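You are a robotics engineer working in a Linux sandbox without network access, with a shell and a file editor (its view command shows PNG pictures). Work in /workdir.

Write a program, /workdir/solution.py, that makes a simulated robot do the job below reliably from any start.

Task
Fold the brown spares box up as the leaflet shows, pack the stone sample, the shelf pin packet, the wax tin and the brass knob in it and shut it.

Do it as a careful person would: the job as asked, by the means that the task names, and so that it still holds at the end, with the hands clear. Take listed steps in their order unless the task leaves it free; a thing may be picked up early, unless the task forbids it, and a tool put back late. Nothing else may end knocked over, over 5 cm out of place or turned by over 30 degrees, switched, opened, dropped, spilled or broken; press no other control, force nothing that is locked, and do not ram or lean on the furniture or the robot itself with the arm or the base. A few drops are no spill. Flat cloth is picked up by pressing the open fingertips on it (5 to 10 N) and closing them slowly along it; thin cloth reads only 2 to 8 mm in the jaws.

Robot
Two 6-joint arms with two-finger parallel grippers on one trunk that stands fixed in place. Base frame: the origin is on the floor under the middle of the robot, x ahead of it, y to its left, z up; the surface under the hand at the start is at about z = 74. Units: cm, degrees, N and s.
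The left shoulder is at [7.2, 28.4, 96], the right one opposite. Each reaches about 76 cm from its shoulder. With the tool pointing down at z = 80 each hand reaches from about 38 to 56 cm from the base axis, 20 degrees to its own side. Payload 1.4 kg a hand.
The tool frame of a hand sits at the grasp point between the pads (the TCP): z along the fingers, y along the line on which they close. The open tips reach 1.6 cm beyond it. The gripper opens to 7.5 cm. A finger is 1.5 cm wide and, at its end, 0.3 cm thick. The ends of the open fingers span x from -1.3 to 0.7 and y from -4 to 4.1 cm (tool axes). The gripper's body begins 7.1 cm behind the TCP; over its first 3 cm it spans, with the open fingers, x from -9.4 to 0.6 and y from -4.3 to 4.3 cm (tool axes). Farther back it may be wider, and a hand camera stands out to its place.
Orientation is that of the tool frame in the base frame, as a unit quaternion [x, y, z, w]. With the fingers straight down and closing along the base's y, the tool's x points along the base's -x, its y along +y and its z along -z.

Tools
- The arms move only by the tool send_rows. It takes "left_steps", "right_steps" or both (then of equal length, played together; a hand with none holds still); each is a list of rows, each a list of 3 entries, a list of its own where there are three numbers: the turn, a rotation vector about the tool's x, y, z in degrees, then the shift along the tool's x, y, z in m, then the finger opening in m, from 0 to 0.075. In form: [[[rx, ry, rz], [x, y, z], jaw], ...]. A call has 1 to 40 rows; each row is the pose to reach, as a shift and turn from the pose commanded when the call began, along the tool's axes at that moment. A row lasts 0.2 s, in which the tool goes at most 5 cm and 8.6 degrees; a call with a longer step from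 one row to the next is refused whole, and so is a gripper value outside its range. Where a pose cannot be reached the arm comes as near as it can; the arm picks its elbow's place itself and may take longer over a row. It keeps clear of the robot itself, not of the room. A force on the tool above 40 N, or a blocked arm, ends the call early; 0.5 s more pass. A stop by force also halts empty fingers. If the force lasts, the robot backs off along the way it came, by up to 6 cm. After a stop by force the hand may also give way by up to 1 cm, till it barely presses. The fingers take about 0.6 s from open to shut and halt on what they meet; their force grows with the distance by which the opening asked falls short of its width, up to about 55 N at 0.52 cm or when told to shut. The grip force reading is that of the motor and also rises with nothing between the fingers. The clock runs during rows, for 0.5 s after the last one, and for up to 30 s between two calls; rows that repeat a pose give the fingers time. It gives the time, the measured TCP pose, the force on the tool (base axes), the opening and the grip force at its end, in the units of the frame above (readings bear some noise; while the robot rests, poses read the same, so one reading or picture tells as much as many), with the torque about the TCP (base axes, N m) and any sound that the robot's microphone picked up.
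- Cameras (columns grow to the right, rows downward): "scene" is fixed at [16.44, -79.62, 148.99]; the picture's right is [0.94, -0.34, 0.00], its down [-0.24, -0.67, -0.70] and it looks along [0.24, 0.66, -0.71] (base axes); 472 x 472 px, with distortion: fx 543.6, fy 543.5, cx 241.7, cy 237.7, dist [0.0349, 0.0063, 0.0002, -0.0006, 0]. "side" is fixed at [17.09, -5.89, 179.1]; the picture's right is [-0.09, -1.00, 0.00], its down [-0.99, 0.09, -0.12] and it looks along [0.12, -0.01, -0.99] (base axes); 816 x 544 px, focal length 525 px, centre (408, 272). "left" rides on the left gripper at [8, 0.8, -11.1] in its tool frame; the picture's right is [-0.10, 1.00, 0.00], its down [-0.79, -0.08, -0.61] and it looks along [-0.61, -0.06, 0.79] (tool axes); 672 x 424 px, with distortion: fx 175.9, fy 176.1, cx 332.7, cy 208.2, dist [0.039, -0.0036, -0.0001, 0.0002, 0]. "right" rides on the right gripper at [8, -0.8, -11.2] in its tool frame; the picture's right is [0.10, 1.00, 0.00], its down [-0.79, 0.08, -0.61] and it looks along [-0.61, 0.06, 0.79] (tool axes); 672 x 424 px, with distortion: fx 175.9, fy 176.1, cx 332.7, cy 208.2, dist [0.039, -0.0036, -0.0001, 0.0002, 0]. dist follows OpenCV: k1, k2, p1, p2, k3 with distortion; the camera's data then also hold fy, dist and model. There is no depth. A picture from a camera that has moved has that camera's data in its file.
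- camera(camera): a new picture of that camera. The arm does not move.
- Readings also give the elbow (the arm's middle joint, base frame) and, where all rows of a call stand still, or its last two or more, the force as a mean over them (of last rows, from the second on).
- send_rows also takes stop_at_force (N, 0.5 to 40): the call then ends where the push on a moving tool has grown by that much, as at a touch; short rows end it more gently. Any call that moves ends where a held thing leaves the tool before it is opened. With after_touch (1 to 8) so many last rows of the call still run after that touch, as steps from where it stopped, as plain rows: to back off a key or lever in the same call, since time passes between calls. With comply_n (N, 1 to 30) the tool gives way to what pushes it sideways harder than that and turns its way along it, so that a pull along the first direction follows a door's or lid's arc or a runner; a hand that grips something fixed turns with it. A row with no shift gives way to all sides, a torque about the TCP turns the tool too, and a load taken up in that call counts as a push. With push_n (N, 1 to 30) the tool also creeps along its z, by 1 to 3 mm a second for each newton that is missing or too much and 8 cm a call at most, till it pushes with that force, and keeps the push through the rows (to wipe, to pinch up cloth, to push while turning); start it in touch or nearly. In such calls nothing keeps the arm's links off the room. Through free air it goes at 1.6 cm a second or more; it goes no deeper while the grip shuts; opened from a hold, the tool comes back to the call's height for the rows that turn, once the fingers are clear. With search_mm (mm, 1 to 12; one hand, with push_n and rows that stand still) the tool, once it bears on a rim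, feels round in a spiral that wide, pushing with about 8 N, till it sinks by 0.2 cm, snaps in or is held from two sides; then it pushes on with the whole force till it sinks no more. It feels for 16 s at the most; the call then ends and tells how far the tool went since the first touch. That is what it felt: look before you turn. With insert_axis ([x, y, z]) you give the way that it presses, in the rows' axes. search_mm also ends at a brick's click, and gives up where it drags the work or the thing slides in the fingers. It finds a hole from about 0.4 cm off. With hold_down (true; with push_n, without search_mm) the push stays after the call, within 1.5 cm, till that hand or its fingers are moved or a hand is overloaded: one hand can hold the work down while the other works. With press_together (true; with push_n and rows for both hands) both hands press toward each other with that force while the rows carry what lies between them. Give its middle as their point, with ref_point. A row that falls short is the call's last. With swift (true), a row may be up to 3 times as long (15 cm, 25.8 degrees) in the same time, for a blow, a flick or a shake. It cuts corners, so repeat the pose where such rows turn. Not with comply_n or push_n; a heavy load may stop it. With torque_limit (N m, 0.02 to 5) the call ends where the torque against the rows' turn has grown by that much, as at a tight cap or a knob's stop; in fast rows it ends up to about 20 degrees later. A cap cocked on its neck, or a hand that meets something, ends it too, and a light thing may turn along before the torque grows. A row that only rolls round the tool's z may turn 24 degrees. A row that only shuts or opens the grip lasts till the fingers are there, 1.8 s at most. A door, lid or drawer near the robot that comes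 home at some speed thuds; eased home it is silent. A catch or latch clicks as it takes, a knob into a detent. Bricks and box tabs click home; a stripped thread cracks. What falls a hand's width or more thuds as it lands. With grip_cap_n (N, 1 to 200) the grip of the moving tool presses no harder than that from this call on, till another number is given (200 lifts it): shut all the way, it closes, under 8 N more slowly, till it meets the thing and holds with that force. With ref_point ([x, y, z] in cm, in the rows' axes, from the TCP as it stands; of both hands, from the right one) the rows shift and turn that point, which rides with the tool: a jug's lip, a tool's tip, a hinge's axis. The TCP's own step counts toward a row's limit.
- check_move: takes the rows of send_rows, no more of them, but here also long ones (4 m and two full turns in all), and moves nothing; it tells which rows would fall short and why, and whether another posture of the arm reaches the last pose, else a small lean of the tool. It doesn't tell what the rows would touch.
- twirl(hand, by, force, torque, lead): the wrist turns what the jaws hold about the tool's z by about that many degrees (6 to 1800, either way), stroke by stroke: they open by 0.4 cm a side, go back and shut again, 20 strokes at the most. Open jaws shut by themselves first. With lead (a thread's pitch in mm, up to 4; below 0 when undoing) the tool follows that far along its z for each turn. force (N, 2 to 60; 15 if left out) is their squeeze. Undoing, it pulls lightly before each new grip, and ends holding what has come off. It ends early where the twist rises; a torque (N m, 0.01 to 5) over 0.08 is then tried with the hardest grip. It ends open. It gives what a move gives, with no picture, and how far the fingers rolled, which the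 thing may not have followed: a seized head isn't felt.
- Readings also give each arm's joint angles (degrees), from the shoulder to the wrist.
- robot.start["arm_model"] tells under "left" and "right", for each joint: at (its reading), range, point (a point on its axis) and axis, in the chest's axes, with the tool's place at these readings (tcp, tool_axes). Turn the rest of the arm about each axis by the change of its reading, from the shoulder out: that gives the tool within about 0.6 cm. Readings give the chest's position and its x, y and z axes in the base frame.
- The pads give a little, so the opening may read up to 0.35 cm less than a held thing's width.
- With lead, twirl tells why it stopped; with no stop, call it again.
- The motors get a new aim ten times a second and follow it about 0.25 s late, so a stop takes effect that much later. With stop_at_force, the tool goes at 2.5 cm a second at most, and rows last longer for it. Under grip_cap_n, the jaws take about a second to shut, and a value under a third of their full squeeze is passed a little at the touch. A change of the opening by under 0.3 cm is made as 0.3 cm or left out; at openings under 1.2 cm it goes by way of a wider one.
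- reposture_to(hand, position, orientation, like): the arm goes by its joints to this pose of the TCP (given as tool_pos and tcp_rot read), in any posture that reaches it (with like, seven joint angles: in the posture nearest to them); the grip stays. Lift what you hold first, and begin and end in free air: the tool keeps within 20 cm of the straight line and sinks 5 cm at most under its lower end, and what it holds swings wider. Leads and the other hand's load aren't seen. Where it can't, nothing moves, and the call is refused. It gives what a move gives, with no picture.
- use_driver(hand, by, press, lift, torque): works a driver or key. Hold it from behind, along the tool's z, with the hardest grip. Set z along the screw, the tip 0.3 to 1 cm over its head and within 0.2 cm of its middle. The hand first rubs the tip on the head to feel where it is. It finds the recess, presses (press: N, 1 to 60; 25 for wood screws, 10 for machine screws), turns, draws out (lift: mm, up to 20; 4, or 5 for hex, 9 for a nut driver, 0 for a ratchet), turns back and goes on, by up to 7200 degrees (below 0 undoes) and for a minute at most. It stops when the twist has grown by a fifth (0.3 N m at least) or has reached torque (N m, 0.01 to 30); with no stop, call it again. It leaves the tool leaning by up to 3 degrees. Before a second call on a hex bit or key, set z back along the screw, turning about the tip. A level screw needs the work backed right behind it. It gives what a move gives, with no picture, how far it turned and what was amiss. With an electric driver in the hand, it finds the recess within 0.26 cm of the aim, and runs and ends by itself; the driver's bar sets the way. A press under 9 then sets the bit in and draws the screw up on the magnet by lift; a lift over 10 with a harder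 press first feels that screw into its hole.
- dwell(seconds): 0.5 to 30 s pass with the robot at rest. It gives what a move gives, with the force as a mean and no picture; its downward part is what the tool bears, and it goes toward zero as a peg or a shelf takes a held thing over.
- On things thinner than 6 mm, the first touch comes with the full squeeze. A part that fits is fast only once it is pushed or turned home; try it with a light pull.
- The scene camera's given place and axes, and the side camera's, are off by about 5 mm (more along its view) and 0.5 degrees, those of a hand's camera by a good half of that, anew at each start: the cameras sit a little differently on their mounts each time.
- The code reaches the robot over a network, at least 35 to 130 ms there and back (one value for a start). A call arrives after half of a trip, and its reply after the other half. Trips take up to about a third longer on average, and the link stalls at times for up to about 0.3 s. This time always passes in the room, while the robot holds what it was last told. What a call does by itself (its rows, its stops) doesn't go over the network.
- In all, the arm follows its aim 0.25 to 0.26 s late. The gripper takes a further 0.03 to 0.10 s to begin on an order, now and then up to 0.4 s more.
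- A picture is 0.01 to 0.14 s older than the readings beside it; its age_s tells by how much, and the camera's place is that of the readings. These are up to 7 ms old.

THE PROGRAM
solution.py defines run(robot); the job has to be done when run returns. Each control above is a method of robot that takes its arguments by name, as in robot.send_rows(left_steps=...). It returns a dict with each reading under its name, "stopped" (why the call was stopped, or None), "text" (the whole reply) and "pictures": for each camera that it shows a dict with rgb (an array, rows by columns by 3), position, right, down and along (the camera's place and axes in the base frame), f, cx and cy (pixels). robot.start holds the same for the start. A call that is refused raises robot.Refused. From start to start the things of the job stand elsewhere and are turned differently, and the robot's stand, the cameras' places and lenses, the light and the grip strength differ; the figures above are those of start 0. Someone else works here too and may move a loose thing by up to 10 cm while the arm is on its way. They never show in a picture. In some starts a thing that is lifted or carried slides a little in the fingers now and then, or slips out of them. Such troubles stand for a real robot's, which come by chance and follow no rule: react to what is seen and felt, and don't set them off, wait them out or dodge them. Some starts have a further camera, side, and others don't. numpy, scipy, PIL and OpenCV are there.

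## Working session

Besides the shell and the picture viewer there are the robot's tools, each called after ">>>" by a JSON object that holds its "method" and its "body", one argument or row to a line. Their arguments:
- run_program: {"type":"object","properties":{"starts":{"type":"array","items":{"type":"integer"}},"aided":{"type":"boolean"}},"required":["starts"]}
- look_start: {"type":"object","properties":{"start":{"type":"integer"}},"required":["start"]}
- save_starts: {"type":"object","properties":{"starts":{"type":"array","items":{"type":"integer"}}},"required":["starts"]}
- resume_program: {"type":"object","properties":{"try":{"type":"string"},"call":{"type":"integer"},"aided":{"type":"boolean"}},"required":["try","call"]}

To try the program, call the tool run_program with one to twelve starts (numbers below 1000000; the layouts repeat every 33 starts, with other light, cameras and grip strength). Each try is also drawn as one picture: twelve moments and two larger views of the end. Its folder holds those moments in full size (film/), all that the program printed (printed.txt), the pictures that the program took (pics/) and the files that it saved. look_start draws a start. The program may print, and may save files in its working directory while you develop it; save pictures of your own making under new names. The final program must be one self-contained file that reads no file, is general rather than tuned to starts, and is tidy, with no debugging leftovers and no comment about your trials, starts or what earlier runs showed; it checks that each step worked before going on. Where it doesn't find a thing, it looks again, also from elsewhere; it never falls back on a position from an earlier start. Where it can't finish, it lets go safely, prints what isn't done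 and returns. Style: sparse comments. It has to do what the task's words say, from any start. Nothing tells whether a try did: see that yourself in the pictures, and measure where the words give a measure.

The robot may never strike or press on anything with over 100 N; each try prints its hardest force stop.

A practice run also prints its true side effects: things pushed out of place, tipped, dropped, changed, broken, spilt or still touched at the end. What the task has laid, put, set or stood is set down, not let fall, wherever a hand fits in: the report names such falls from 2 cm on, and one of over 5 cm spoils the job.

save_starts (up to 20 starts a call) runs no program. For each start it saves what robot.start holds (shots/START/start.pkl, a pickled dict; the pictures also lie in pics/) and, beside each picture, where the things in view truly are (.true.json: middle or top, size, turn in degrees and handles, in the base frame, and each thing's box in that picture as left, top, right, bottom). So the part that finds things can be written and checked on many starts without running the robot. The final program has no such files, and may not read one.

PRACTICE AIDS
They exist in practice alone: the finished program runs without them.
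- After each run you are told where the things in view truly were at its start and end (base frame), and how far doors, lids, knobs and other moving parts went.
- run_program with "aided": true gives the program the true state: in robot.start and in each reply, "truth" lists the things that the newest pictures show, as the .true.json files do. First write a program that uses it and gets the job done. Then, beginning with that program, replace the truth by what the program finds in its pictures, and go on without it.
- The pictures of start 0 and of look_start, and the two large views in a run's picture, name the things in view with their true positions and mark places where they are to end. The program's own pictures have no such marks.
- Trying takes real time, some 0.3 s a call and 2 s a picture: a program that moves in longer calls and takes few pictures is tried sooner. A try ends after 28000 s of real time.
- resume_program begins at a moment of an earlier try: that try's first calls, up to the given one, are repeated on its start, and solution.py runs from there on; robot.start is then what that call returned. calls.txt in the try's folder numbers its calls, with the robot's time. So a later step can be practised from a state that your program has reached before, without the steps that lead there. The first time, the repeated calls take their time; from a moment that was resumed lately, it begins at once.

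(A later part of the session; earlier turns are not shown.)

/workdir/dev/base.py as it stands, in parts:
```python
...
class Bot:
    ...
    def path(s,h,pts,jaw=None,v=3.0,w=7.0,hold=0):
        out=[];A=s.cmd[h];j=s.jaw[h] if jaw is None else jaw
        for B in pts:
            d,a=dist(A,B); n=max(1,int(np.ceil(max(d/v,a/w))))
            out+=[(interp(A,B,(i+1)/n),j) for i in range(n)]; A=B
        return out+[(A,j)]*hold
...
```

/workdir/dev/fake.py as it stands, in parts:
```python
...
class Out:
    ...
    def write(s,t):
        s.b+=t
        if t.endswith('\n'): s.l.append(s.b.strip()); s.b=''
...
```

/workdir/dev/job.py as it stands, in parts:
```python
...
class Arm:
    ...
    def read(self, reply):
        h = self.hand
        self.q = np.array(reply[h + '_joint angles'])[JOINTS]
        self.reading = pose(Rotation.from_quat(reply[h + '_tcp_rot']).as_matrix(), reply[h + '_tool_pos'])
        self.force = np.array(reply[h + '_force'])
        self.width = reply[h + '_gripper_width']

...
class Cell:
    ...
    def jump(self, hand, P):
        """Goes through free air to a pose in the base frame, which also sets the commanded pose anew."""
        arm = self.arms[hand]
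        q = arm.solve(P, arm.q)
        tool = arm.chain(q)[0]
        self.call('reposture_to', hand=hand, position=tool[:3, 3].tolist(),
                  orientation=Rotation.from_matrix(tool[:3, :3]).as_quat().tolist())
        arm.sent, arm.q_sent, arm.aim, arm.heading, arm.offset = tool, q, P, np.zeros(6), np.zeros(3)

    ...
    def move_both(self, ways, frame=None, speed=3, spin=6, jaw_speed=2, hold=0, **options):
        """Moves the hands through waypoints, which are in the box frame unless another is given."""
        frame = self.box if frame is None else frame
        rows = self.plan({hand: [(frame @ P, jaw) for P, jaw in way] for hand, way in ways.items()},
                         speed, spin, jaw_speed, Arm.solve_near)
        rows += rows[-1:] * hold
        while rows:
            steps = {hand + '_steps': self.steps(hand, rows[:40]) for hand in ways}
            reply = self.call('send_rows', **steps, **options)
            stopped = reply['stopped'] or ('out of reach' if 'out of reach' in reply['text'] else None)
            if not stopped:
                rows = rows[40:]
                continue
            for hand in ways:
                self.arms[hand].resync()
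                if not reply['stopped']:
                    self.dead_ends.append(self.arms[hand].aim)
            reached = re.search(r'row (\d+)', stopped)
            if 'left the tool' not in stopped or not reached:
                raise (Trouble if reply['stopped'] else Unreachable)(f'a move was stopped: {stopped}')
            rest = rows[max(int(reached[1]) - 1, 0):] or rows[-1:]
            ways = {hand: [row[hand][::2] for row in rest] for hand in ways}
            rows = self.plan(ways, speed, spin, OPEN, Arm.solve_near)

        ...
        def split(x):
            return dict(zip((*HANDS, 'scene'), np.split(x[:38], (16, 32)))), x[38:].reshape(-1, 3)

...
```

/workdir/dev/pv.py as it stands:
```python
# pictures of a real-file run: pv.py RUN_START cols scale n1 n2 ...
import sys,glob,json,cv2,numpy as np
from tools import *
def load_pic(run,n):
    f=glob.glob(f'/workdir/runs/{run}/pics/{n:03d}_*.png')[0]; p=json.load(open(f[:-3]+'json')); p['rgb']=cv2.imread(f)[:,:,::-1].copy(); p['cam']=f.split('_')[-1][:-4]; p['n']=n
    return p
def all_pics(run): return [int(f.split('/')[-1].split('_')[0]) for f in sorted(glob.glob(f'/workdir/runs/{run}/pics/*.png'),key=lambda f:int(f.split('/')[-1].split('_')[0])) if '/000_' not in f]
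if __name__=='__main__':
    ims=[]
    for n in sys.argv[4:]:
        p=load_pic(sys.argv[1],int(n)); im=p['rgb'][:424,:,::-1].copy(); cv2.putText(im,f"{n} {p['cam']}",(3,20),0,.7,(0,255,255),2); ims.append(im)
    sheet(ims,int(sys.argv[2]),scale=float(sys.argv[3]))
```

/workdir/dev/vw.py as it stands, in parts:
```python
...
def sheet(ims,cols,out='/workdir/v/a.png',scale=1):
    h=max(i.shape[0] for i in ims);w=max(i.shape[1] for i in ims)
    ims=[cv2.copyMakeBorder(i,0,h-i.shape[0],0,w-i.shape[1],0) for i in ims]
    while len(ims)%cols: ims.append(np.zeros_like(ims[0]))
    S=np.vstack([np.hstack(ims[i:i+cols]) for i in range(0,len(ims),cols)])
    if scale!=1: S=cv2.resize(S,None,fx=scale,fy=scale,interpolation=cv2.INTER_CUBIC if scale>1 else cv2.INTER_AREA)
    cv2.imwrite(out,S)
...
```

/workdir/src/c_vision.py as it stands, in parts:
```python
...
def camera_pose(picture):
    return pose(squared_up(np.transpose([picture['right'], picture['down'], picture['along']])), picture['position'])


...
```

```bash
cd /workdir/dev; cat > lastlook.py <<'E'
# lastlook.py RUN: for each start, the last hand picture that shows the open box's inside
from pv import *
import os
def calls(run): return [l.split() for l in open(f'/workdir/runs/{run}/calls.txt')]
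def confirm_pics(run):
    L=calls(run); k=''.join({'send_rows':'r','camera':'c','dwell':'W','reposture_to':'J'}.get(l[3],'?') for l in L)
    return [i+1 for i in range(1,len(k)-1) if k[i-1:i+2]=='rcr']
if __name__=='__main__':
    ims=[]
    for d in sorted(glob.glob(f'/workdir/runs/{sys.argv[1]}*'),key=lambda d:int(d.split('start')[-1])):
        run=os.path.basename(d); best=None
        for n in confirm_pics(run)[::-1]:
            p=load_pic(run,n); C=camera_pose(p)
            if C[2,2]<-.7 and abs(C[1,3])<14 and C[2,3]<99: best=p; break
        if best is None: continue
        im=best['rgb'][20:300,156:516,::-1].astype(float); im=np.uint8(255*(im/255)**.7); cv2.putText(im,f"{run.split('start')[1]} #{best['n']}",(3,20),0,.7,(0,255,255),2); ims.append(im)
    sheet(ims,min(4,len(ims)),scale=float(sys.argv[2]) if len(sys.argv)>2 else .8)
E
python3 lastlook.py 086 1
```

```text
Traceback (most recent call last):
  File "/workdir/dev/lastlook.py", line 13, in <module>
    p=load_pic(run,n); C=camera_pose(p)
  File "/workdir/dev/pv.py", line 5, in load_pic
    f=glob.glob(f'/workdir/runs/{run}/pics/{n:03d}_*.png')[0]; p=json.load(open(f[:-3]+'json')); p['rgb']=cv2.imread(f)[:,:,::-1].copy(); p['cam']=f.split('_')[-1][:-4]; p['n']=n
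      ~~~~~~~~~~~~~~~~~~~~~~~~~~~~~~~~~~~~~~~~~~~~~~~~~~~~^^^
IndexError: list index out of range
```

View /workdir/v/a.png

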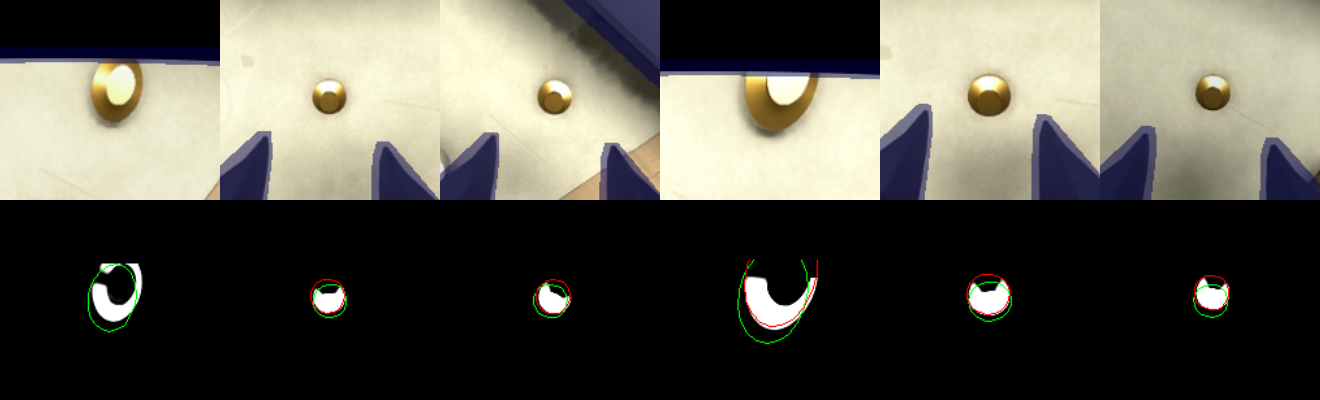

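```bash
cd /workdir; for s in 90 91; do ls runs/086_start$s/pics/*.png | wc -l; ls runs/086_start$s/pics/*.png | tail -22 | xargs -n1 basename | tr '\n' ' '; echo; grep camera runs/086_start$s/calls.txt | tail -22 | awk '{printf "%s ", $1}'; echo; done; df -h /workdir | tail -1; du -sh runs
```

```text
158
549_right.png 550_scene.png 552_left.png 553_right.png 554_scene.png 557_right.png 559_right.png 569_right.png 572_left.png 573_right.png 575_left.png 576_right.png 577_scene.png 587_right.png 588_scene.png 605_left.png 606_right.png 608_left.png 609_right.png 611_left.png 612_right.png 613_scene.png 
502 503 505 506 507 510 512 522 525 526 528 529 530 540 541 558 559 561 562 564 565 566 
119
399_left.png 409_left.png 412_right.png 414_right.png 425_right.png 428_right.png 430_right.png 440_right.png 444_left.png 445_right.png 447_left.png 448_right.png 449_scene.png 459_right.png 460_scene.png 477_left.png 478_right.png 480_left.png 481_right.png 483_left.png 484_right.png 485_scene.png 
357 367 370 372 382 385 387 397 400 401 403 404 405 415 416 433 434 436 437 439 440 441 
/dev/vda        252G  7.7G   74G  10% /
5.5G	runs
```

```bash
cd /workdir/dev; python3 - <<'E'
s=open('lastlook.py').read()
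s=s.replace("    return [i+1 for i in range(1,len(k)-1) if k[i-1:i+2]=='rcr']","    P=dict(zip([i for i in range(len(k)) if k[i]=='c'],all_pics(run)))\n    return [P[i] for i in range(1,len(k)-1) if k[i-1:i+2]=='rcr']")
open('lastlook.py','w').write(s)
E
python3 lastlook.py 086 1
```

```text
(no output)
```

View /workdir/v/a.png

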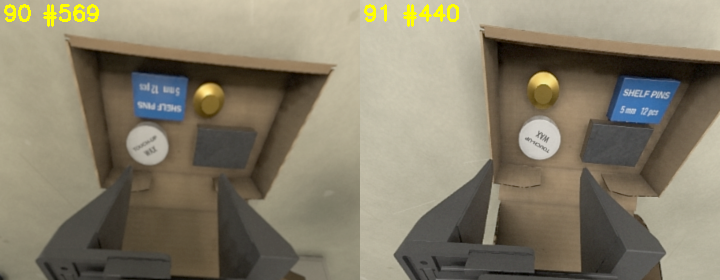

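```bash
cd /workdir; cmp solution.py dev/job_086.py
```

```text
(no output)
```

>>> {"method": "run_program", "body": {
  "starts": [92,93,94,95,96,97,98,99,100,101]
}}

```text
start 92: the program ran to its end; ended at 897 s after 470 calls; force stops 0; side effects: none; picture: runs/087_start92/film.png
truly, at the start (base frame, cm): brown spares box middle [41.5, -5.5, 74.1], turned -79.0 degrees; stone sample middle [40.3, 16.8, 74.9], turned 161.0 degrees; brown spares box inside top [41.7, -5.5, 74.2], turned -79.0 degrees; shelf pin packet middle [56.4, 29.8, 74.9], turned -107.0 degrees; wax tin middle [63.5, -22.2, 74.9], turned 173.0 degrees; brass knob middle [38.3, -34.8, 75.0], turned -73.0 degrees; brown spares box right front ear middle [34.4, -19.8, 74.1], turned to -0.0 degrees (shut 90.0, open 0.0); brown spares box left front ear middle [29.7, 5.2, 74.1], turned to -0.0 degrees (shut 90.0, open 0.0); brown spares box right side middle [43.9, -18.0, 74.1], turned to 0.0 degrees (shut 90.0, open 0.0); brown spares box left side middle [39.2, 7.0, 74.1], turned to 0.0 degrees (shut 90.0, open 0.0); brown spares box front wall middle [32.1, -7.3, 74.1], turned to -0.0 degrees (shut 90.0, open 0.0); brown spares box wall top middle [29.4, -7.8, 74.1], turned to -0.0 degrees (shut 90.0, open 0.0); brown spares box inner wall middle [26.6, -8.3, 74.1], turned to -0.0 degrees (shut 90.0, open 0.0); brown spares box left back ear middle [48.5, 8.7, 74.1], turned to 0.0 degrees (shut 90.0, open 0.0); brown spares box right back ear middle [53.2, -16.2, 74.1], turned to 0.0 degrees (shut 90.0, open 0.0); brown spares box back wall middle [51.0, -3.7, 74.1], turned to -0.0 degrees (shut 90.0, open 0.0)
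truly, at the end (base frame, cm): brown spares box middle [38.7, -0.1, 74.1], turned -92.0 degrees; stone sample middle [40.8, 4.4, 75.1], turned 174.0 degrees; brown spares box inside top [38.8, -0.1, 74.2], turned -92.0 degrees; shelf pin packet middle [36.1, -3.8, 75.1], turned -92.0 degrees; wax tin middle [40.6, -5.5, 76.0], turned -112.0 degrees; brass knob middle [35.8, 5.1, 75.2], turned -100.0 degrees; brown spares box left side middle [39.0, 10.0, 76.7], turned to 89.4 degrees (shut 90.0, open 0.0); brown spares box left lid wing middle [39.1, 9.5, 77.0], turned to 93.7 degrees (shut 90.0, open 0.0); brown spares box right side middle [38.4, -10.3, 76.7], turned to 89.4 degrees (shut 90.0, open 0.0); brown spares box right lid wing middle [38.5, -9.7, 77.0], turned to 95.9 degrees (shut 90.0, open 0.0); brown spares box left front ear middle [32.2, 7.3, 76.7], turned to 89.6 degrees (shut 90.0, open 0.0); brown spares box left back ear middle [45.6, 7.0, 76.7], turned to 89.6 degrees (shut 90.0, open 0.0); brown spares box right back ear middle [45.2, -7.7, 76.7], turned to 89.6 degrees (shut 90.0, open 0.0); brown spares box wall top middle [31.9, 0.1, 79.3], turned to 90.2 degrees (shut 90.0, open 0.0); brown spares box lid middle [39.0, -0.1, 79.0], turned to 92.7 degrees (shut 90.0, open 0.0); brown spares box inner wall middle [32.2, 0.1, 76.7], turned to 89.0 degrees (shut 90.0, open 0.0)
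truly, parts that move: brown spares box right front ear turns from 90 (shut) to 0 (open) degrees: -0 at the start, -28.4 to 145.1 on the way, 89.6 at the end; brown spares box left front ear turns from 90 (shut) to 0 (open) degrees: -0 at the start, -20.1 to 146 on the way, 89.6 at the end; brown spares box right side turns from 90 (shut) to 0 (open) degrees: 0 at the start, 0 to 150.3 on the way, 89.4 at the end; brown spares box left side turns from 90 (shut) to 0 (open) degrees: 0 at the start, 0 to 146.4 on the way, 89.4 at the end; brown spares box front wall turns from 90 (shut) to 0 (open) degrees: -0 at the start, -0 to 90.5 on the way, 89.5 at the end; brown spares box wall top turns from 90 (shut) to 0 (open) degrees: -0 at the start, -0 to 136.6 on the way, 90.2 at the end; brown spares box inner wall turns from 90 (shut) to 0 (open) degrees: -0 at the start, -0 to 106.3 on the way, 89 at the end; brown spares box left back ear turns from 90 (shut) to 0 (open) degrees: 0 at the start, -20.1 to 146.3 on the way, 89.6 at the end
pack the brass knob: the brass knob does not lie well in the box
The box is folded, packed and shut.

start 93: the program ran to its end; ended at 873 s after 454 calls; force stops 0; side effects: none; picture: runs/087_start93/film.png
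truly, at the start (base frame, cm): brown spares box middle [44.7, 9.8, 74.1], turned -81.0 degrees; stone sample middle [55.1, 30.5, 74.9], turned 66.0 degrees; brown spares box inside top [44.8, 9.8, 74.2], turned -81.0 degrees; shelf pin packet middle [69.2, 31.5, 74.9], turned -98.0 degrees; wax tin middle [54.6, -15.6, 74.9], turned 160.0 degrees; brass knob middle [39.7, -14.8, 75.0], turned 29.0 degrees; brown spares box left front ear middle [33.2, 20.9, 74.1], turned to -0.0 degrees (shut 90.0, open 0.0); brown spares box left side middle [42.7, 22.4, 74.1], turned to 0.0 degrees (shut 90.0, open 0.0)
truly, at the end (base frame, cm): brown spares box middle [39.7, 0.5, 74.1], turned -90.0 degrees; stone sample middle [41.9, 4.4, 75.1], turned -1.0 degrees; brown spares box inside top [39.8, 0.5, 74.2], turned -90.0 degrees; shelf pin packet middle [36.9, 5.7, 75.1], turned -91.0 degrees; wax tin middle [42.0, -4.9, 75.1], turned 144.0 degrees; brass knob middle [37.2, -4.8, 75.2], turned 3.0 degrees; brown spares box right side middle [39.6, -9.7, 76.7], turned to 89.4 degrees (shut 90.0, open 0.0); brown spares box left side middle [39.7, 10.6, 76.7], turned to 89.4 degrees (shut 90.0, open 0.0); brown spares box left lid wing middle [39.8, 10.1, 77.0], turned to 92.7 degrees (shut 90.0, open 0.0); brown spares box right lid wing middle [39.8, -9.1, 77.0], turned to 96.2 degrees (shut 90.0, open 0.0); brown spares box left front ear middle [33.0, 7.7, 76.7], turned to 89.6 degrees (shut 90.0, open 0.0); brown spares box right front ear middle [32.9, -6.7, 76.7], turned to 89.6 degrees (shut 90.0, open 0.0); brown spares box right back ear middle [46.4, -6.9, 76.7], turned to 89.6 degrees (shut 90.0, open 0.0); brown spares box left back ear middle [46.5, 7.8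, 76.7], turned to 89.6 degrees (shut 90.0, open 0.0); brown spares box wall top middle [32.9, 0.5, 79.3], turned to 90.1 degrees (shut 90.0, open 0.0); brown spares box lid middle [40.1, 0.5, 79.0], turned to 92.7 degrees (shut 90.0, open 0.0)
truly, parts that move: brown spares box left front ear turns from 90 (shut) to 0 (open) degrees: -0 at the start, -23.8 to 145.4 on the way, 89.6 at the end; brown spares box left side turns from 90 (shut) to 0 (open) degrees: 0 at the start, 0 to 147.7 on the way, 89.4 at the end; brown spares box right front ear turns from 90 (shut) to 0 (open) degrees: -0 at the start, -28 to 145.8 on the way, 89.6 at the end; brown spares box right side turns from 90 (shut) to 0 (open) degrees: 0 at the start, 0 to 150.2 on the way, 89.4 at the end; brown spares box inner wall turns from 90 (shut) to 0 (open) degrees: -0 at the start, -0 to 105.6 on the way, 89.1 at the end; brown spares box wall top turns from 90 (shut) to 0 (open) degrees: -0 at the start, -0 to 135.9 on the way, 90.1 at the end; brown spares box front wall turns from 90 (shut) to 0 (open) degrees: -0 at the start, -0 to 90.6 on the way, 89.5 at the end; brown spares box right back ear turns from 90 (shut) to 0 (open) degrees: 0 at the start, -27.9 to 146.3 on the way, 89.6 at the end
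The box is folded, packed and shut.

start 94: the program ran to its end; ended at 852 s after 428 calls; force stops 0; side effects: none; picture: runs/087_start94/film.png
truly, at the start (base frame, cm): brown spares box middle [44.4, -4.4, 74.1], turned -87.0 degrees; stone sample middle [46.1, 28.7, 74.9], turned -17.0 degrees; brown spares box inside top [44.5, -4.4, 74.2], turned -87.0 degrees; shelf pin packet middle [36.2, 18.9, 74.9], turned -102.0 degrees; wax tin middle [44.2, -34.4, 74.9], turned -122.0 degrees; brass knob middle [48.4, -24.6, 75.0], turned -166.0 degrees; brown spares box left front ear middle [34.0, 7.7, 74.1], turned to -0.0 degrees (shut 90.0, open 0.0); brown spares box left side middle [43.6, 8.3, 74.1], turned to 0.0 degrees (shut 90.0, open 0.0); brown spares box wall top middle [32.0, -5.1, 74.1], turned to -0.0 degrees (shut 90.0, open 0.0); brown spares box front wall middle [34.8, -4.9, 74.1], turned to -0.0 degrees (shut 90.0, open 0.0); brown spares box inner wall middle [29.2, -5.3, 74.1], turned to -0.0 degrees (shut 90.0, open 0.0); brown spares box left back ear middle [53.1, 8.9, 74.1], turned to 0.0 degrees (shut 90.0, open 0.0); brown spares box back wall middle [53.9, -3.8, 74.1], turned to -0.0 degrees (shut 90.0, open 0.0); brown spares box right front ear middle [35.5, -17.6, 74.1], turned to -0.0 degrees (shut 90.0, open 0.0); brown spares box left lid wing middle [62.8, 8.5, 74.1], turned to 0.0 degrees (shut 90.0, open 0.0); brown spares box right side middle [45.1, -17.1, 74.1], turned to 0.0 degrees (shut 90.0, open 0.0)
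truly, at the end (base frame, cm): brown spares box middle [38.1, -0.2, 74.1], turned -91.0 degrees; stone sample middle [40.3, 3.8, 75.1], turned 178.0 degrees; brown spares box inside top [38.2, -0.2, 74.2], turned -91.0 degrees; wax tin middle [40.1, -5.1, 75.1], turned -32.0 degrees; brass knob middle [35.5, 1.5, 75.2], turned 175.0 degrees; brown spares box right side middle [37.9, -10.3, 76.7], turned to 89.4 degrees (shut 90.0, open 0.0); brown spares box right lid wing middle [38.0, -9.8, 77.0], turned to 94.8 degrees (shut 90.0, open 0.0); brown spares box left side middle [38.4, 9.9, 76.7], turned to 89.4 degrees (shut 90.0, open 0.0); brown spares box left lid wing middle [38.5, 9.4, 77.0], turned to 96.0 degrees (shut 90.0, open 0.0); brown spares box right front ear middle [31.2, -7.2, 76.7], turned to 89.6 degrees (shut 90.0, open 0.0); brown spares box left front ear middle [31.6, 7.2, 76.7], turned to 89.6 degrees (shut 90.0, open 0.0); brown spares box right back ear middle [44.7, -7.7, 76.7], turned to 89.6 degrees (shut 90.0, open 0.0); brown spares box left back ear middle [45.0, 7.0, 76.7], turned to 89.6 degrees (shut 90.0, open 0.0); brown spares box wall top middle [31.4, 0.0, 79.3], turned to 90.2 degrees (shut 90.0, open 0.0); brown spares box lid middle [38.5, -0.2, 79.0], turned to 92.7 degrees (shut 90.0, open 0.0); brown spares box inner wall middle [31.7, 0.0, 76.7], turned to 89.0 degrees (shut 90.0, open 0.0)
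truly, parts that move: brown spares box left front ear turns from 90 (shut) to 0 (open) degrees: -0 at the start, -28.5 to 145.5 on the way, 89.6 at the end; brown spares box left side turns from 90 (shut) to 0 (open) degrees: 0 at the start, 0 to 150.3 on the way, 89.4 at the end; brown spares box wall top turns from 90 (shut) to 0 (open) degrees: -0 at the start, -0 to 138.1 on the way, 90.2 at the end; brown spares box front wall turns from 90 (shut) to 0 (open) degrees: -0 at the start, -0 to 90.2 on the way, 89.5 at the end; brown spares box inner wall turns from 90 (shut) to 0 (open) degrees: -0 at the start, -0 to 105.9 on the way, 89 at the end; brown spares box left back ear turns from 90 (shut) to 0 (open) degrees: 0 at the start, -28.4 to 146.3 on the way, 89.6 at the end; brown spares box back wall turns from 90 (shut) to 0 (open) degrees: -0 at the start, -2.1 to 90.5 on the way, 90 at the end; brown spares box right front ear turns from 90 (shut) to 0 (open) degrees: -0 at the start, -26.9 to 145.6 on the way, 89.6 at the end
The box is folded, packed and shut.

start 95: the program ran to its end; ended at 849 s after 456 calls; force stops 0; side effects: none; picture: runs/087_start95/film.png
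truly, at the start (base frame, cm): brown spares box middle [37.9, -1.8, 74.1], turned -103.0 degrees; stone sample middle [42.1, 23.4, 74.9], turned 103.0 degrees; brown spares box inside top [38.1, -1.8, 74.2], turned -103.0 degrees; shelf pin packet middle [43.5, 35.3, 74.9], turned -16.0 degrees; wax tin middle [30.9, -21.4, 74.9], turned 18.0 degrees; brass knob middle [27.4, -30.3, 75.0], turned 78.0 degrees; brown spares box left front ear middle [31.3, 12.7, 74.1], turned to -0.0 degrees (shut 90.0, open 0.0); brown spares box left side middle [40.8, 10.6, 74.1], turned to 0.0 degrees (shut 90.0, open 0.0); brown spares box right front ear middle [25.7, -12.0, 74.1], turned to -0.0 degrees (shut 90.0, open 0.0); brown spares box front wall middle [28.6, 0.3, 74.1], turned to -0.0 degrees (shut 90.0, open 0.0); brown spares box wall top middle [25.8, 0.9, 74.1], turned to -0.0 degrees (shut 90.0, open 0.0); brown spares box right side middle [35.1, -14.2, 74.1], turned to 0.0 degrees (shut 90.0, open 0.0); brown spares box inner wall middle [23.1, 1.6, 74.1], turned to -0.0 degrees (shut 90.0, open 0.0); brown spares box left back ear middle [50.0, 8.5, 74.1], turned to 0.0 degrees (shut 90.0, open 0.0); brown spares box right back ear middle [44.4, -16.3, 74.1], turned to 0.0 degrees (shut 90.0, open 0.0); brown spares box back wall middle [47.3, -3.9, 74.1], turned to -0.0 degrees (shut 90.0, open 0.0)
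truly, at the end (base frame, cm): brown spares box middle [39.6, -0.1, 74.1], turned -92.0 degrees; brown spares box inside top [39.7, -0.1, 74.2], turned -92.0 degrees; shelf pin packet middle [36.9, 4.9, 75.1], turned -93.0 degrees; brown spares box left side middle [39.9, 10.1, 76.7], turned to 89.5 degrees (shut 90.0, open 0.0); brown spares box right side middle [39.3, -10.2, 76.7], turned to 89.5 degrees (shut 90.0, open 0.0); brown spares box left lid wing middle [40.0, 9.5, 77.0], turned to 94.9 degrees (shut 90.0, open 0.0); brown spares box right lid wing middle [39.5, -9.6, 77.0], turned to 95.5 degrees (shut 90.0, open 0.0); brown spares box left front ear middle [33.0, 7.3, 76.7], turned to 89.6 degrees (shut 90.0, open 0.0); brown spares box right front ear middle [32.7, -7.1, 76.7], turned to 89.6 degrees (shut 90.0, open 0.0); brown spares box right back ear middle [46.1, -7.6, 76.7], turned to 89.5 degrees (shut 90.0, open 0.0); brown spares box left back ear middle [46.5, 7.1, 76.7], turned to 89.5 degrees (shut 90.0, open 0.0); brown spares box wall top middle [32.8, 0.1, 79.3], turned to 89.8 degrees (shut 90.0, open 0.0); brown spares box lid middle [40.0, -0.1, 79.0], turned to 93.9 degrees (shut 90.0, open 0.0); brown spares box inner wall middle [33.1, 0.1, 76.7], turned to 89.4 degrees (shut 90.0, open 0.0); brown spares box front wall middle [32.6, 0.1, 76.7], turned to 89.5 degrees (shut 90.0, open 0.0); brown spares box lid flap middle [33.4, 0.1, 76.5], turned to 86.2 degrees (shut 90.0, open 0.0)
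truly, parts that move: brown spares box left front ear turns from 90 (shut) to 0 (open) degrees: -0 at the start, -27.7 to 145.1 on the way, 89.6 at the end; brown spares box left side turns from 90 (shut) to 0 (open) degrees: 0 at the start, 0 to 149.6 on the way, 89.5 at the end; brown spares box right front ear turns from 90 (shut) to 0 (open) degrees: -0 at the start, -27.7 to 145.8 on the way, 89.6 at the end; brown spares box front wall turns from 90 (shut) to 0 (open) degrees: -0 at the start, -0 to 90.5 on the way, 89.5 at the end; brown spares box wall top turns from 90 (shut) to 0 (open) degrees: -0 at the start, -0 to 136.4 on the way, 89.8 at the end; brown spares box right side turns from 90 (shut) to 0 (open) degrees: 0 at the start, 0 to 149.2 on the way, 89.5 at the end; brown spares box inner wall turns from 90 (shut) to 0 (open) degrees: -0 at the start, -0 to 105.4 on the way, 89.4 at the end; brown spares box left back ear turns from 90 (shut) to 0 (open) degrees: 0 at the start, -27.7 to 146.9 on the way, 89.5 at the end
The box is folded, packed and shut.

start 96: the program ran to its end; ended at 815 s after 435 calls; force stops 0; side effects: none; picture: runs/087_start96/film.png
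truly, at the start (base frame, cm): brown spares box middle [35.2, 0.9, 74.1], turned -66.0 degrees; stone sample middle [51.5, 29.0, 74.9], turned -90.0 degrees; brown spares box inside top [35.3, 1.0, 74.2], turned -66.0 degrees; shelf pin packet middle [28.4, 23.3, 74.9], turned -141.0 degrees; wax tin middle [33.8, -35.1, 74.9], turned -30.0 degrees; brass knob middle [32.2, -27.8, 75.0], turned 133.0 degrees; brown spares box left side middle [30.0, 12.5, 74.1], turned to 0.0 degrees (shut 90.0, open 0.0); brown spares box left back ear middle [38.6, 16.4, 74.1], turned to 0.0 degrees (shut 90.0, open 0.0); brown spares box left front ear middle [21.2, 8.5, 74.1], turned to -0.0 degrees (shut 90.0, open 0.0); brown spares box right front ear middle [31.7, -14.6, 74.1], turned to -0.0 degrees (shut 90.0, open 0.0); brown spares box right side middle [40.5, -10.7, 74.1], turned to 0.0 degrees (shut 90.0, open 0.0); brown spares box back wall middle [43.9, 4.9, 74.1], turned to -0.0 degrees (shut 90.0, open 0.0); brown spares box front wall middle [26.5, -3.0, 74.1], turned to -0.0 degrees (shut 90.0, open 0.0); brown spares box wall top middle [23.9, -4.2, 74.1], turned to -0.0 degrees (shut 90.0, open 0.0); brown spares box inner wall middle [21.4, -5.4, 74.1], turned to -0.0 degrees (shut 90.0, open 0.0); brown spares box left lid wing middle [47.8, 19.5, 74.1], turned to 0.0 degrees (shut 90.0, open 0.0)
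truly, at the end (base frame, cm): brown spares box middle [38.9, 0.1, 74.1], turned -90.0 degrees; shelf pin packet middle [36.5, 5.1, 75.1], turned -91.0 degrees; wax tin middle [41.0, -4.9, 75.1], turned 74.0 degrees; brass knob middle [35.9, -5.3, 75.2], turned 124.0 degrees; brown spares box right side middle [38.9, -10.0, 76.7], turned to 89.4 degrees (shut 90.0, open 0.0); brown spares box left side middle [39.0, 10.2, 76.7], turned to 89.4 degrees (shut 90.0, open 0.0); brown spares box left lid wing middle [39.1, 9.6, 77.0], turned to 96.2 degrees (shut 90.0, open 0.0); brown spares box right front ear middle [32.2, -7.1, 76.7], turned to 89.6 degrees (shut 90.0, open 0.0); brown spares box left front ear middle [32.2, 7.3, 76.7], turned to 89.6 degrees (shut 90.0, open 0.0); brown spares box left back ear middle [45.7, 7.4, 76.7], turned to 89.6 degrees (shut 90.0, open 0.0); brown spares box wall top middle [32.2, 0.1, 79.3], turned to 89.9 degrees (shut 90.0, open 0.0); brown spares box lid middle [39.3, 0.1, 79.0], turned to 92.7 degrees (shut 90.0, open 0.0); brown spares box inner wall middle [32.5, 0.1, 76.7], turned to 89.3 degrees (shut 90.0, open 0.0); brown spares box front wall middle [32.0, 0.1, 76.7], turned to 89.5 degrees (shut 90.0, open 0.0); brown spares box lid flap middle [32.7, 0.1, 76.5], turned to 87.5 degrees (shut 90.0, open 0.0); brown spares box back wall middle [45.9, 0.1, 76.7], turned to 90.0 degrees (shut 90.0, open 0.0)
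truly, parts that move: brown spares box left side turns from 90 (shut) to 0 (open) degrees: 0 at the start, 0 to 147.6 on the way, 89.4 at the end; brown spares box left back ear turns from 90 (shut) to 0 (open) degrees: 0 at the start, -23.7 to 146.1 on the way, 89.6 at the end; brown spares box left front ear turns from 90 (shut) to 0 (open) degrees: -0 at the start, -23.7 to 145.6 on the way, 89.6 at the end; brown spares box right front ear turns from 90 (shut) to 0 (open) degrees: -0 at the start, -31.8 to 145.7 on the way, 89.6 at the end; brown spares box right side turns from 90 (shut) to 0 (open) degrees: 0 at the start, 0 to 151 on the way, 89.4 at the end; brown spares box back wall turns from 90 (shut) to 0 (open) degrees: -0 at the start, -2.1 to 90.5 on the way, 90 at the end; brown spares box front wall turns from 90 (shut) to 0 (open) degrees: -0 at the start, -0 to 90.5 on the way, 89.5 at the end; brown spares box wall top turns from 90 (shut) to 0 (open) degrees: -0 at the start, -0 to 138.3 on the way, 89.9 at the end
The box is folded, packed and shut.

start 97: the program ran to its end; ended at 827 s after 429 calls; force stops 0; side effects: none; picture: runs/087_start97/film.png
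truly, at the start (base frame, cm): brown spares box middle [43.1, -7.4, 74.1], turned -114.0 degrees; stone sample middle [30.7, 15.9, 74.9], turned -91.0 degrees; brown spares box inside top [43.2, -7.4, 74.2], turned -114.0 degrees; shelf pin packet middle [46.4, 23.5, 74.9], turned -18.0 degrees; wax tin middle [44.2, -39.1, 74.9], turned 146.0 degrees; brass knob middle [37.6, -28.8, 75.0], turned 50.0 degrees; brown spares box right side middle [37.9, -19.0, 74.1], turned to 0.0 degrees (shut 90.0, open 0.0); brown spares box right front ear middle [29.1, -15.0, 74.1], turned to -0.0 degrees (shut 90.0, open 0.0); brown spares box left front ear middle [39.5, 8.2, 74.1], turned to -0.0 degrees (shut 90.0, open 0.0); brown spares box inner wall middle [29.2, -1.2, 74.1], turned to -0.0 degrees (shut 90.0, open 0.0); brown spares box wall top middle [31.8, -2.3, 74.1], turned to -0.0 degrees (shut 90.0, open 0.0); brown spares box right back ear middle [46.6, -22.8, 74.1], turned to 0.0 degrees (shut 90.0, open 0.0); brown spares box front wall middle [34.3, -3.4, 74.1], turned to -0.0 degrees (shut 90.0, open 0.0); brown spares box left side middle [48.3, 4.2, 74.1], turned to 0.0 degrees (shut 90.0, open 0.0); brown spares box back wall middle [51.8, -11.3, 74.1], turned to -0.0 degrees (shut 90.0, open 0.0); brown spares box right lid wing middle [55.7, -25.9, 74.1], turned to 0.0 degrees (shut 90.0, open 0.0)
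truly, at the end (base frame, cm): brown spares box middle [39.2, -0.6, 74.1], turned -91.0 degrees; stone sample middle [41.8, 3.3, 75.1], turned 179.0 degrees; brown spares box inside top [39.3, -0.6, 74.2], turned -91.0 degrees; shelf pin packet middle [36.8, 4.3, 75.1], turned -92.0 degrees; wax tin middle [41.6, -5.2, 75.1], turned -110.0 degrees; brass knob middle [36.1, -6.2, 75.2], turned 49.0 degrees; brown spares box right side middle [38.9, -10.7, 76.7], turned to 89.4 degrees (shut 90.0, open 0.0); brown spares box right lid wing middle [39.0, -10.1, 77.0], turned to 95.2 degrees (shut 90.0, open 0.0); brown spares box left side middle [39.4, 9.6, 76.7], turned to 89.4 degrees (shut 90.0, open 0.0); brown spares box left lid wing middle [39.5, 8.9, 77.0], turned to 96.8 degrees (shut 90.0, open 0.0); brown spares box left front ear middle [32.6, 6.8, 76.7], turned to 89.6 degrees (shut 90.0, open 0.0); brown spares box right back ear middle [45.7, -8.1, 76.7], turned to 89.6 degrees (shut 90.0, open 0.0); brown spares box left back ear middle [46.1, 6.6, 76.7], turned to 89.6 degrees (shut 90.0, open 0.0); brown spares box wall top middle [32.4, -0.4, 79.3], turned to 89.8 degrees (shut 90.0, open 0.0); brown spares box lid middle [39.5, -0.6, 79.0], turned to 92.7 degrees (shut 90.0, open 0.0); brown spares box inner wall middle [32.7, -0.4, 76.7], turned to 89.4 degrees (shut 90.0, open 0.0)
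truly, parts that move: brown spares box right side turns from 90 (shut) to 0 (open) degrees: 0 at the start, 0 to 147.2 on the way, 89.4 at the end; brown spares box right front ear turns from 90 (shut) to 0 (open) degrees: -0 at the start, -22.5 to 145.7 on the way, 89.6 at the end; brown spares box left front ear turns from 90 (shut) to 0 (open) degrees: -0 at the start, -28.4 to 145.4 on the way, 89.6 at the end; brown spares box inner wall turns from 90 (shut) to 0 (open) degrees: -0 at the start, -0 to 106.1 on the way, 89.4 at the end; brown spares box wall top turns from 90 (shut) to 0 (open) degrees: -0 at the start, -0 to 138 on the way, 89.8 at the end; brown spares box right back ear turns from 90 (shut) to 0 (open) degrees: 0 at the start, -22.5 to 146.4 on the way, 89.6 at the end; brown spares box front wall turns from 90 (shut) to 0 (open) degrees: -0 at the start, -0 to 90.5 on the way, 89.5 at the end; brown spares box left side turns from 90 (shut) to 0 (open) degrees: 0 at the start, 0 to 150.4 on the way, 89.4 at the end
The box is folded, packed and shut.

start 98: the program ran to its end; ended at 827 s after 435 calls; force stops 0; side effects: none; picture: runs/087_start98/film.png
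truly, at the start (base frame, cm): brown spares box middle [43.8, 9.0, 74.1], turned -61.0 degrees; stone sample middle [35.0, 44.3, 74.9], turned 174.0 degrees; brown spares box inside top [43.9, 9.0, 74.2], turned -61.0 degrees; shelf pin packet middle [47.1, 32.9, 74.9], turned 32.0 degrees; wax tin middle [58.1, -9.6, 74.9], turned -46.0 degrees; brass knob middle [41.2, -30.0, 75.0], turned 33.0 degrees; brown spares box inner wall middle [30.5, 1.6, 74.1], turned to -0.0 degrees (shut 90.0, open 0.0); brown spares box wall top middle [33.0, 2.9, 74.1], turned to -0.0 degrees (shut 90.0, open 0.0); brown spares box front wall middle [35.4, 4.3, 74.1], turned to -0.0 degrees (shut 90.0, open 0.0); brown spares box right front ear middle [41.5, -6.8, 74.1], turned to -0.0 degrees (shut 90.0, open 0.0); brown spares box left side middle [37.6, 20.1, 74.1], turned to 0.0 degrees (shut 90.0, open 0.0); brown spares box left front ear middle [29.2, 15.4, 74.1], turned to -0.0 degrees (shut 90.0, open 0.0); brown spares box left back ear middle [45.9, 24.7, 74.1], turned to 0.0 degrees (shut 90.0, open 0.0); brown spares box right side middle [50.0, -2.1, 74.1], turned to 0.0 degrees (shut 90.0, open 0.0); brown spares box back wall middle [52.2, 13.6, 74.1], turned to -0.0 degrees (shut 90.0, open 0.0); brown spares box left lid wing middle [54.8, 28.5, 74.1], turned to 0.0 degrees (shut 90.0, open 0.0)
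truly, at the end (base frame, cm): brown spares box middle [38.8, -0.3, 74.1], turned -87.0 degrees; stone sample middle [41.1, 3.9, 75.1], turned 2.0 degrees; wax tin middle [41.2, -5.0, 75.1], turned 31.0 degrees; brass knob middle [36.0, -6.0, 75.2], turned 36.0 degrees; brown spares box right side middle [39.3, -10.4, 76.7], turned to 89.4 degrees (shut 90.0, open 0.0); brown spares box right lid wing middle [39.4, -9.9, 77.0], turned to 94.7 degrees (shut 90.0, open 0.0); brown spares box left side middle [38.3, 9.8, 76.7], turned to 89.4 degrees (shut 90.0, open 0.0); brown spares box left lid wing middle [38.4, 9.3, 77.0], turned to 95.3 degrees (shut 90.0, open 0.0); brown spares box right front ear middle [32.4, -7.8, 76.7], turned to 89.6 degrees (shut 90.0, open 0.0); brown spares box left front ear middle [31.7, 6.5, 76.7], turned to 89.6 degrees (shut 90.0, open 0.0); brown spares box right back ear middle [45.9, -7.3, 76.7], turned to 89.6 degrees (shut 90.0, open 0.0); brown spares box left back ear middle [45.2, 7.4, 76.7], turned to 89.6 degrees (shut 90.0, open 0.0); brown spares box wall top middle [32.1, -0.6, 79.3], turned to 89.6 degrees (shut 90.0, open 0.0); brown spares box lid middle [39.2, -0.3, 79.0], turned to 92.6 degrees (shut 90.0, open 0.0); brown spares box inner wall middle [32.3, -0.6, 76.7], turned to 89.6 degrees (shut 90.0, open 0.0); brown spares box front wall middle [31.8, -0.7, 76.7], turned to 89.5 degrees (shut 90.0, open 0.0)
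truly, parts that move: brown spares box inner wall turns from 90 (shut) to 0 (open) degrees: -0 at the start, -0 to 105.9 on the way, 89.6 at the end; brown spares box wall top turns from 90 (shut) to 0 (open) degrees: -0 at the start, -0 to 136.3 on the way, 89.6 at the end; brown spares box front wall turns from 90 (shut) to 0 (open) degrees: -0 at the start, -0 to 90.6 on the way, 89.5 at the end; brown spares box right front ear turns from 90 (shut) to 0 (open) degrees: -0 at the start, -27.7 to 145 on the way, 89.6 at the end; brown spares box left side turns from 90 (shut) to 0 (open) degrees: 0 at the start, 0 to 147.5 on the way, 89.4 at the end; brown spares box left front ear turns from 90 (shut) to 0 (open) degrees: -0 at the start, -23.3 to 145.2 on the way, 89.6 at the end; brown spares box left back ear turns from 90 (shut) to 0 (open) degrees: 0 at the start, -23.3 to 146.4 on the way, 89.6 at the end; brown spares box right side turns from 90 (shut) to 0 (open) degrees: 0 at the start, 0 to 149 on the way, 89.4 at the end
The box is folded, packed and shut.

start 99: the program ran to its end; ended at 1153 s after 645 calls; force stops 1, the hardest at 40 N; side effects: none; picture: runs/087_start99/film.png
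truly, at the start (base frame, cm): brown spares box middle [30.5, -16.8, 74.1], turned 107.0 degrees; stone sample middle [25.6, 16.1, 74.9], turned -72.0 degrees; brown spares box inside top [30.4, -16.9, 74.2], turned 107.0 degrees; shelf pin packet middle [36.7, 17.0, 74.9], turned -148.0 degrees; wax tin middle [26.1, -44.2, 74.9], turned -1.0 degrees; brass knob middle [48.4, -36.7, 75.0], turned -47.0 degrees; brown spares box left side middle [34.2, -29.0, 74.1], turned to -0.0 degrees (shut 90.0, open 0.0); brown spares box right side middle [26.8, -4.7, 74.1], turned to 0.0 degrees (shut 90.0, open 0.0); brown spares box left back ear middle [25.1, -31.7, 74.1], turned to 0.0 degrees (shut 90.0, open 0.0); brown spares box right front ear middle [36.0, -1.9, 74.1], turned to -0.0 degrees (shut 90.0, open 0.0); brown spares box left front ear middle [43.5, -26.1, 74.1], turned to -0.0 degrees (shut 90.0, open 0.0); brown spares box right back ear middle [17.7, -7.5, 74.1], turned to 0.0 degrees (shut 90.0, open 0.0); brown spares box back wall middle [21.4, -19.6, 74.1], turned to -0.0 degrees (shut 90.0, open 0.0); brown spares box front wall middle [39.7, -14.0, 74.1], turned to -0.0 degrees (shut 90.0, open 0.0); brown spares box left lid wing middle [15.7, -33.7, 74.1], turned to 0.0 degrees (shut 90.0, open 0.0); brown spares box wall top middle [42.4, -13.2, 74.1], turned to -0.0 degrees (shut 90.0, open 0.0)
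truly, at the end (base frame, cm): brown spares box middle [39.3, -0.5, 74.1], turned -90.0 degrees; stone sample middle [41.5, 3.7, 75.1], turned 179.0 degrees; brown spares box inside top [39.4, -0.5, 74.2], turned -90.0 degrees; shelf pin packet middle [36.8, 4.6, 75.1], turned -91.0 degrees; wax tin middle [41.4, -5.6, 75.1], turned 119.0 degrees; brass knob middle [36.2, -6.2, 75.2], turned -46.0 degrees; brown spares box right side middle [39.2, -10.6, 76.7], turned to 89.4 degrees (shut 90.0, open 0.0); brown spares box left side middle [39.3, 9.6, 76.7], turned to 89.4 degrees (shut 90.0, open 0.0); brown spares box left lid wing middle [39.4, 9.0, 77.0], turned to 96.5 degrees (shut 90.0, open 0.0); brown spares box right front ear middle [32.5, -7.7, 76.7], turned to 89.6 degrees (shut 90.0, open 0.0); brown spares box left front ear middle [32.6, 6.7, 76.7], turned to 89.6 degrees (shut 90.0, open 0.0); brown spares box left back ear middle [46.1, 6.8, 76.7], turned to 89.6 degrees (shut 90.0, open 0.0); brown spares box wall top middle [32.5, -0.5, 79.3], turned to 88.9 degrees (shut 90.0, open 0.0); brown spares box lid middle [39.6, -0.5, 79.0], turned to 92.6 degrees (shut 90.0, open 0.0); brown spares box inner wall middle [32.8, -0.5, 76.7], turned to 90.3 degrees (shut 90.0, open 0.0); brown spares box front wall middle [32.3, -0.5, 76.7], turned to 89.5 degrees (shut 90.0, open 0.0)
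truly, parts that move: brown spares box left side turns from 90 (shut) to 0 (open) degrees: -0 at the start, -0 to 150.3 on the way, 89.4 at the end; brown spares box right side turns from 90 (shut) to 0 (open) degrees: 0 at the start, 0 to 148.4 on the way, 89.4 at the end; brown spares box left back ear turns from 90 (shut) to 0 (open) degrees: 0 at the start, -28.3 to 146.5 on the way, 89.6 at the end; brown spares box right front ear turns from 90 (shut) to 0 (open) degrees: -0 at the start, -25.9 to 146 on the way, 89.6 at the end; brown spares box left front ear turns from 90 (shut) to 0 (open) degrees: -0 at the start, -28.4 to 144.1 on the way, 89.6 at the end; brown spares box right back ear turns from 90 (shut) to 0 (open) degrees: 0 at the start, -25.9 to 146.5 on the way, 89.6 at the end; brown spares box back wall turns from 90 (shut) to 0 (open) degrees: -0 at the start, -2.2 to 90.5 on the way, 90 at the end; brown spares box front wall turns from 90 (shut) to 0 (open) degrees: -0 at the start, -0 to 90.5 on the way, 89.5 at the end
a move was stopped: stopped in row 5 (right hand): the force on the tool passed its limit at 40 N (the readings are from after the stop); the commanded pose is now the measured one
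The box is folded, packed and shut.

start 100: the program ran to its end; ended at 899 s after 463 calls; force stops 0; side effects: none; picture: runs/087_start100/film.png
truly, at the start (base frame, cm): brown spares box middle [45.0, -5.5, 74.1], turned -120.0 degrees; stone sample middle [37.7, 17.5, 74.9], turned -106.0 degrees; brown spares box inside top [45.1, -5.6, 74.2], turned -120.0 degrees; shelf pin packet middle [60.1, 21.4, 74.9], turned -70.0 degrees; wax tin middle [29.5, -21.4, 74.9], turned -5.0 degrees; brass knob middle [57.2, -24.1, 75.2], turned 150.0 degrees; brown spares box right side middle [38.6, -16.5, 74.1], turned to 0.0 degrees (shut 90.0, open 0.0); brown spares box right front ear middle [30.3, -11.6, 74.1], turned to 0.0 degrees (shut 90.0, open 0.0); brown spares box left front ear middle [43.1, 10.3, 74.1], turned to -0.0 degrees (shut 90.0, open 0.0); brown spares box right back ear middle [46.9, -21.3, 74.1], turned to 0.0 degrees (shut 90.0, open 0.0); brown spares box inner wall middle [31.9, 2.1, 74.1], turned to -0.0 degrees (shut 90.0, open 0.0); brown spares box wall top middle [34.3, 0.7, 74.1], turned to -0.0 degrees (shut 90.0, open 0.0); brown spares box front wall middle [36.8, -0.7, 74.1], turned to -0.0 degrees (shut 90.0, open 0.0); brown spares box left side middle [51.4, 5.5, 74.1], turned to -0.0 degrees (shut 90.0, open 0.0); brown spares box back wall middle [53.3, -10.3, 74.1], turned to -0.0 degrees (shut 90.0, open 0.0); brown spares box right lid wing middle [55.6, -25.3, 74.1], turned to 0.0 degrees (shut 90.0, open 0.0)
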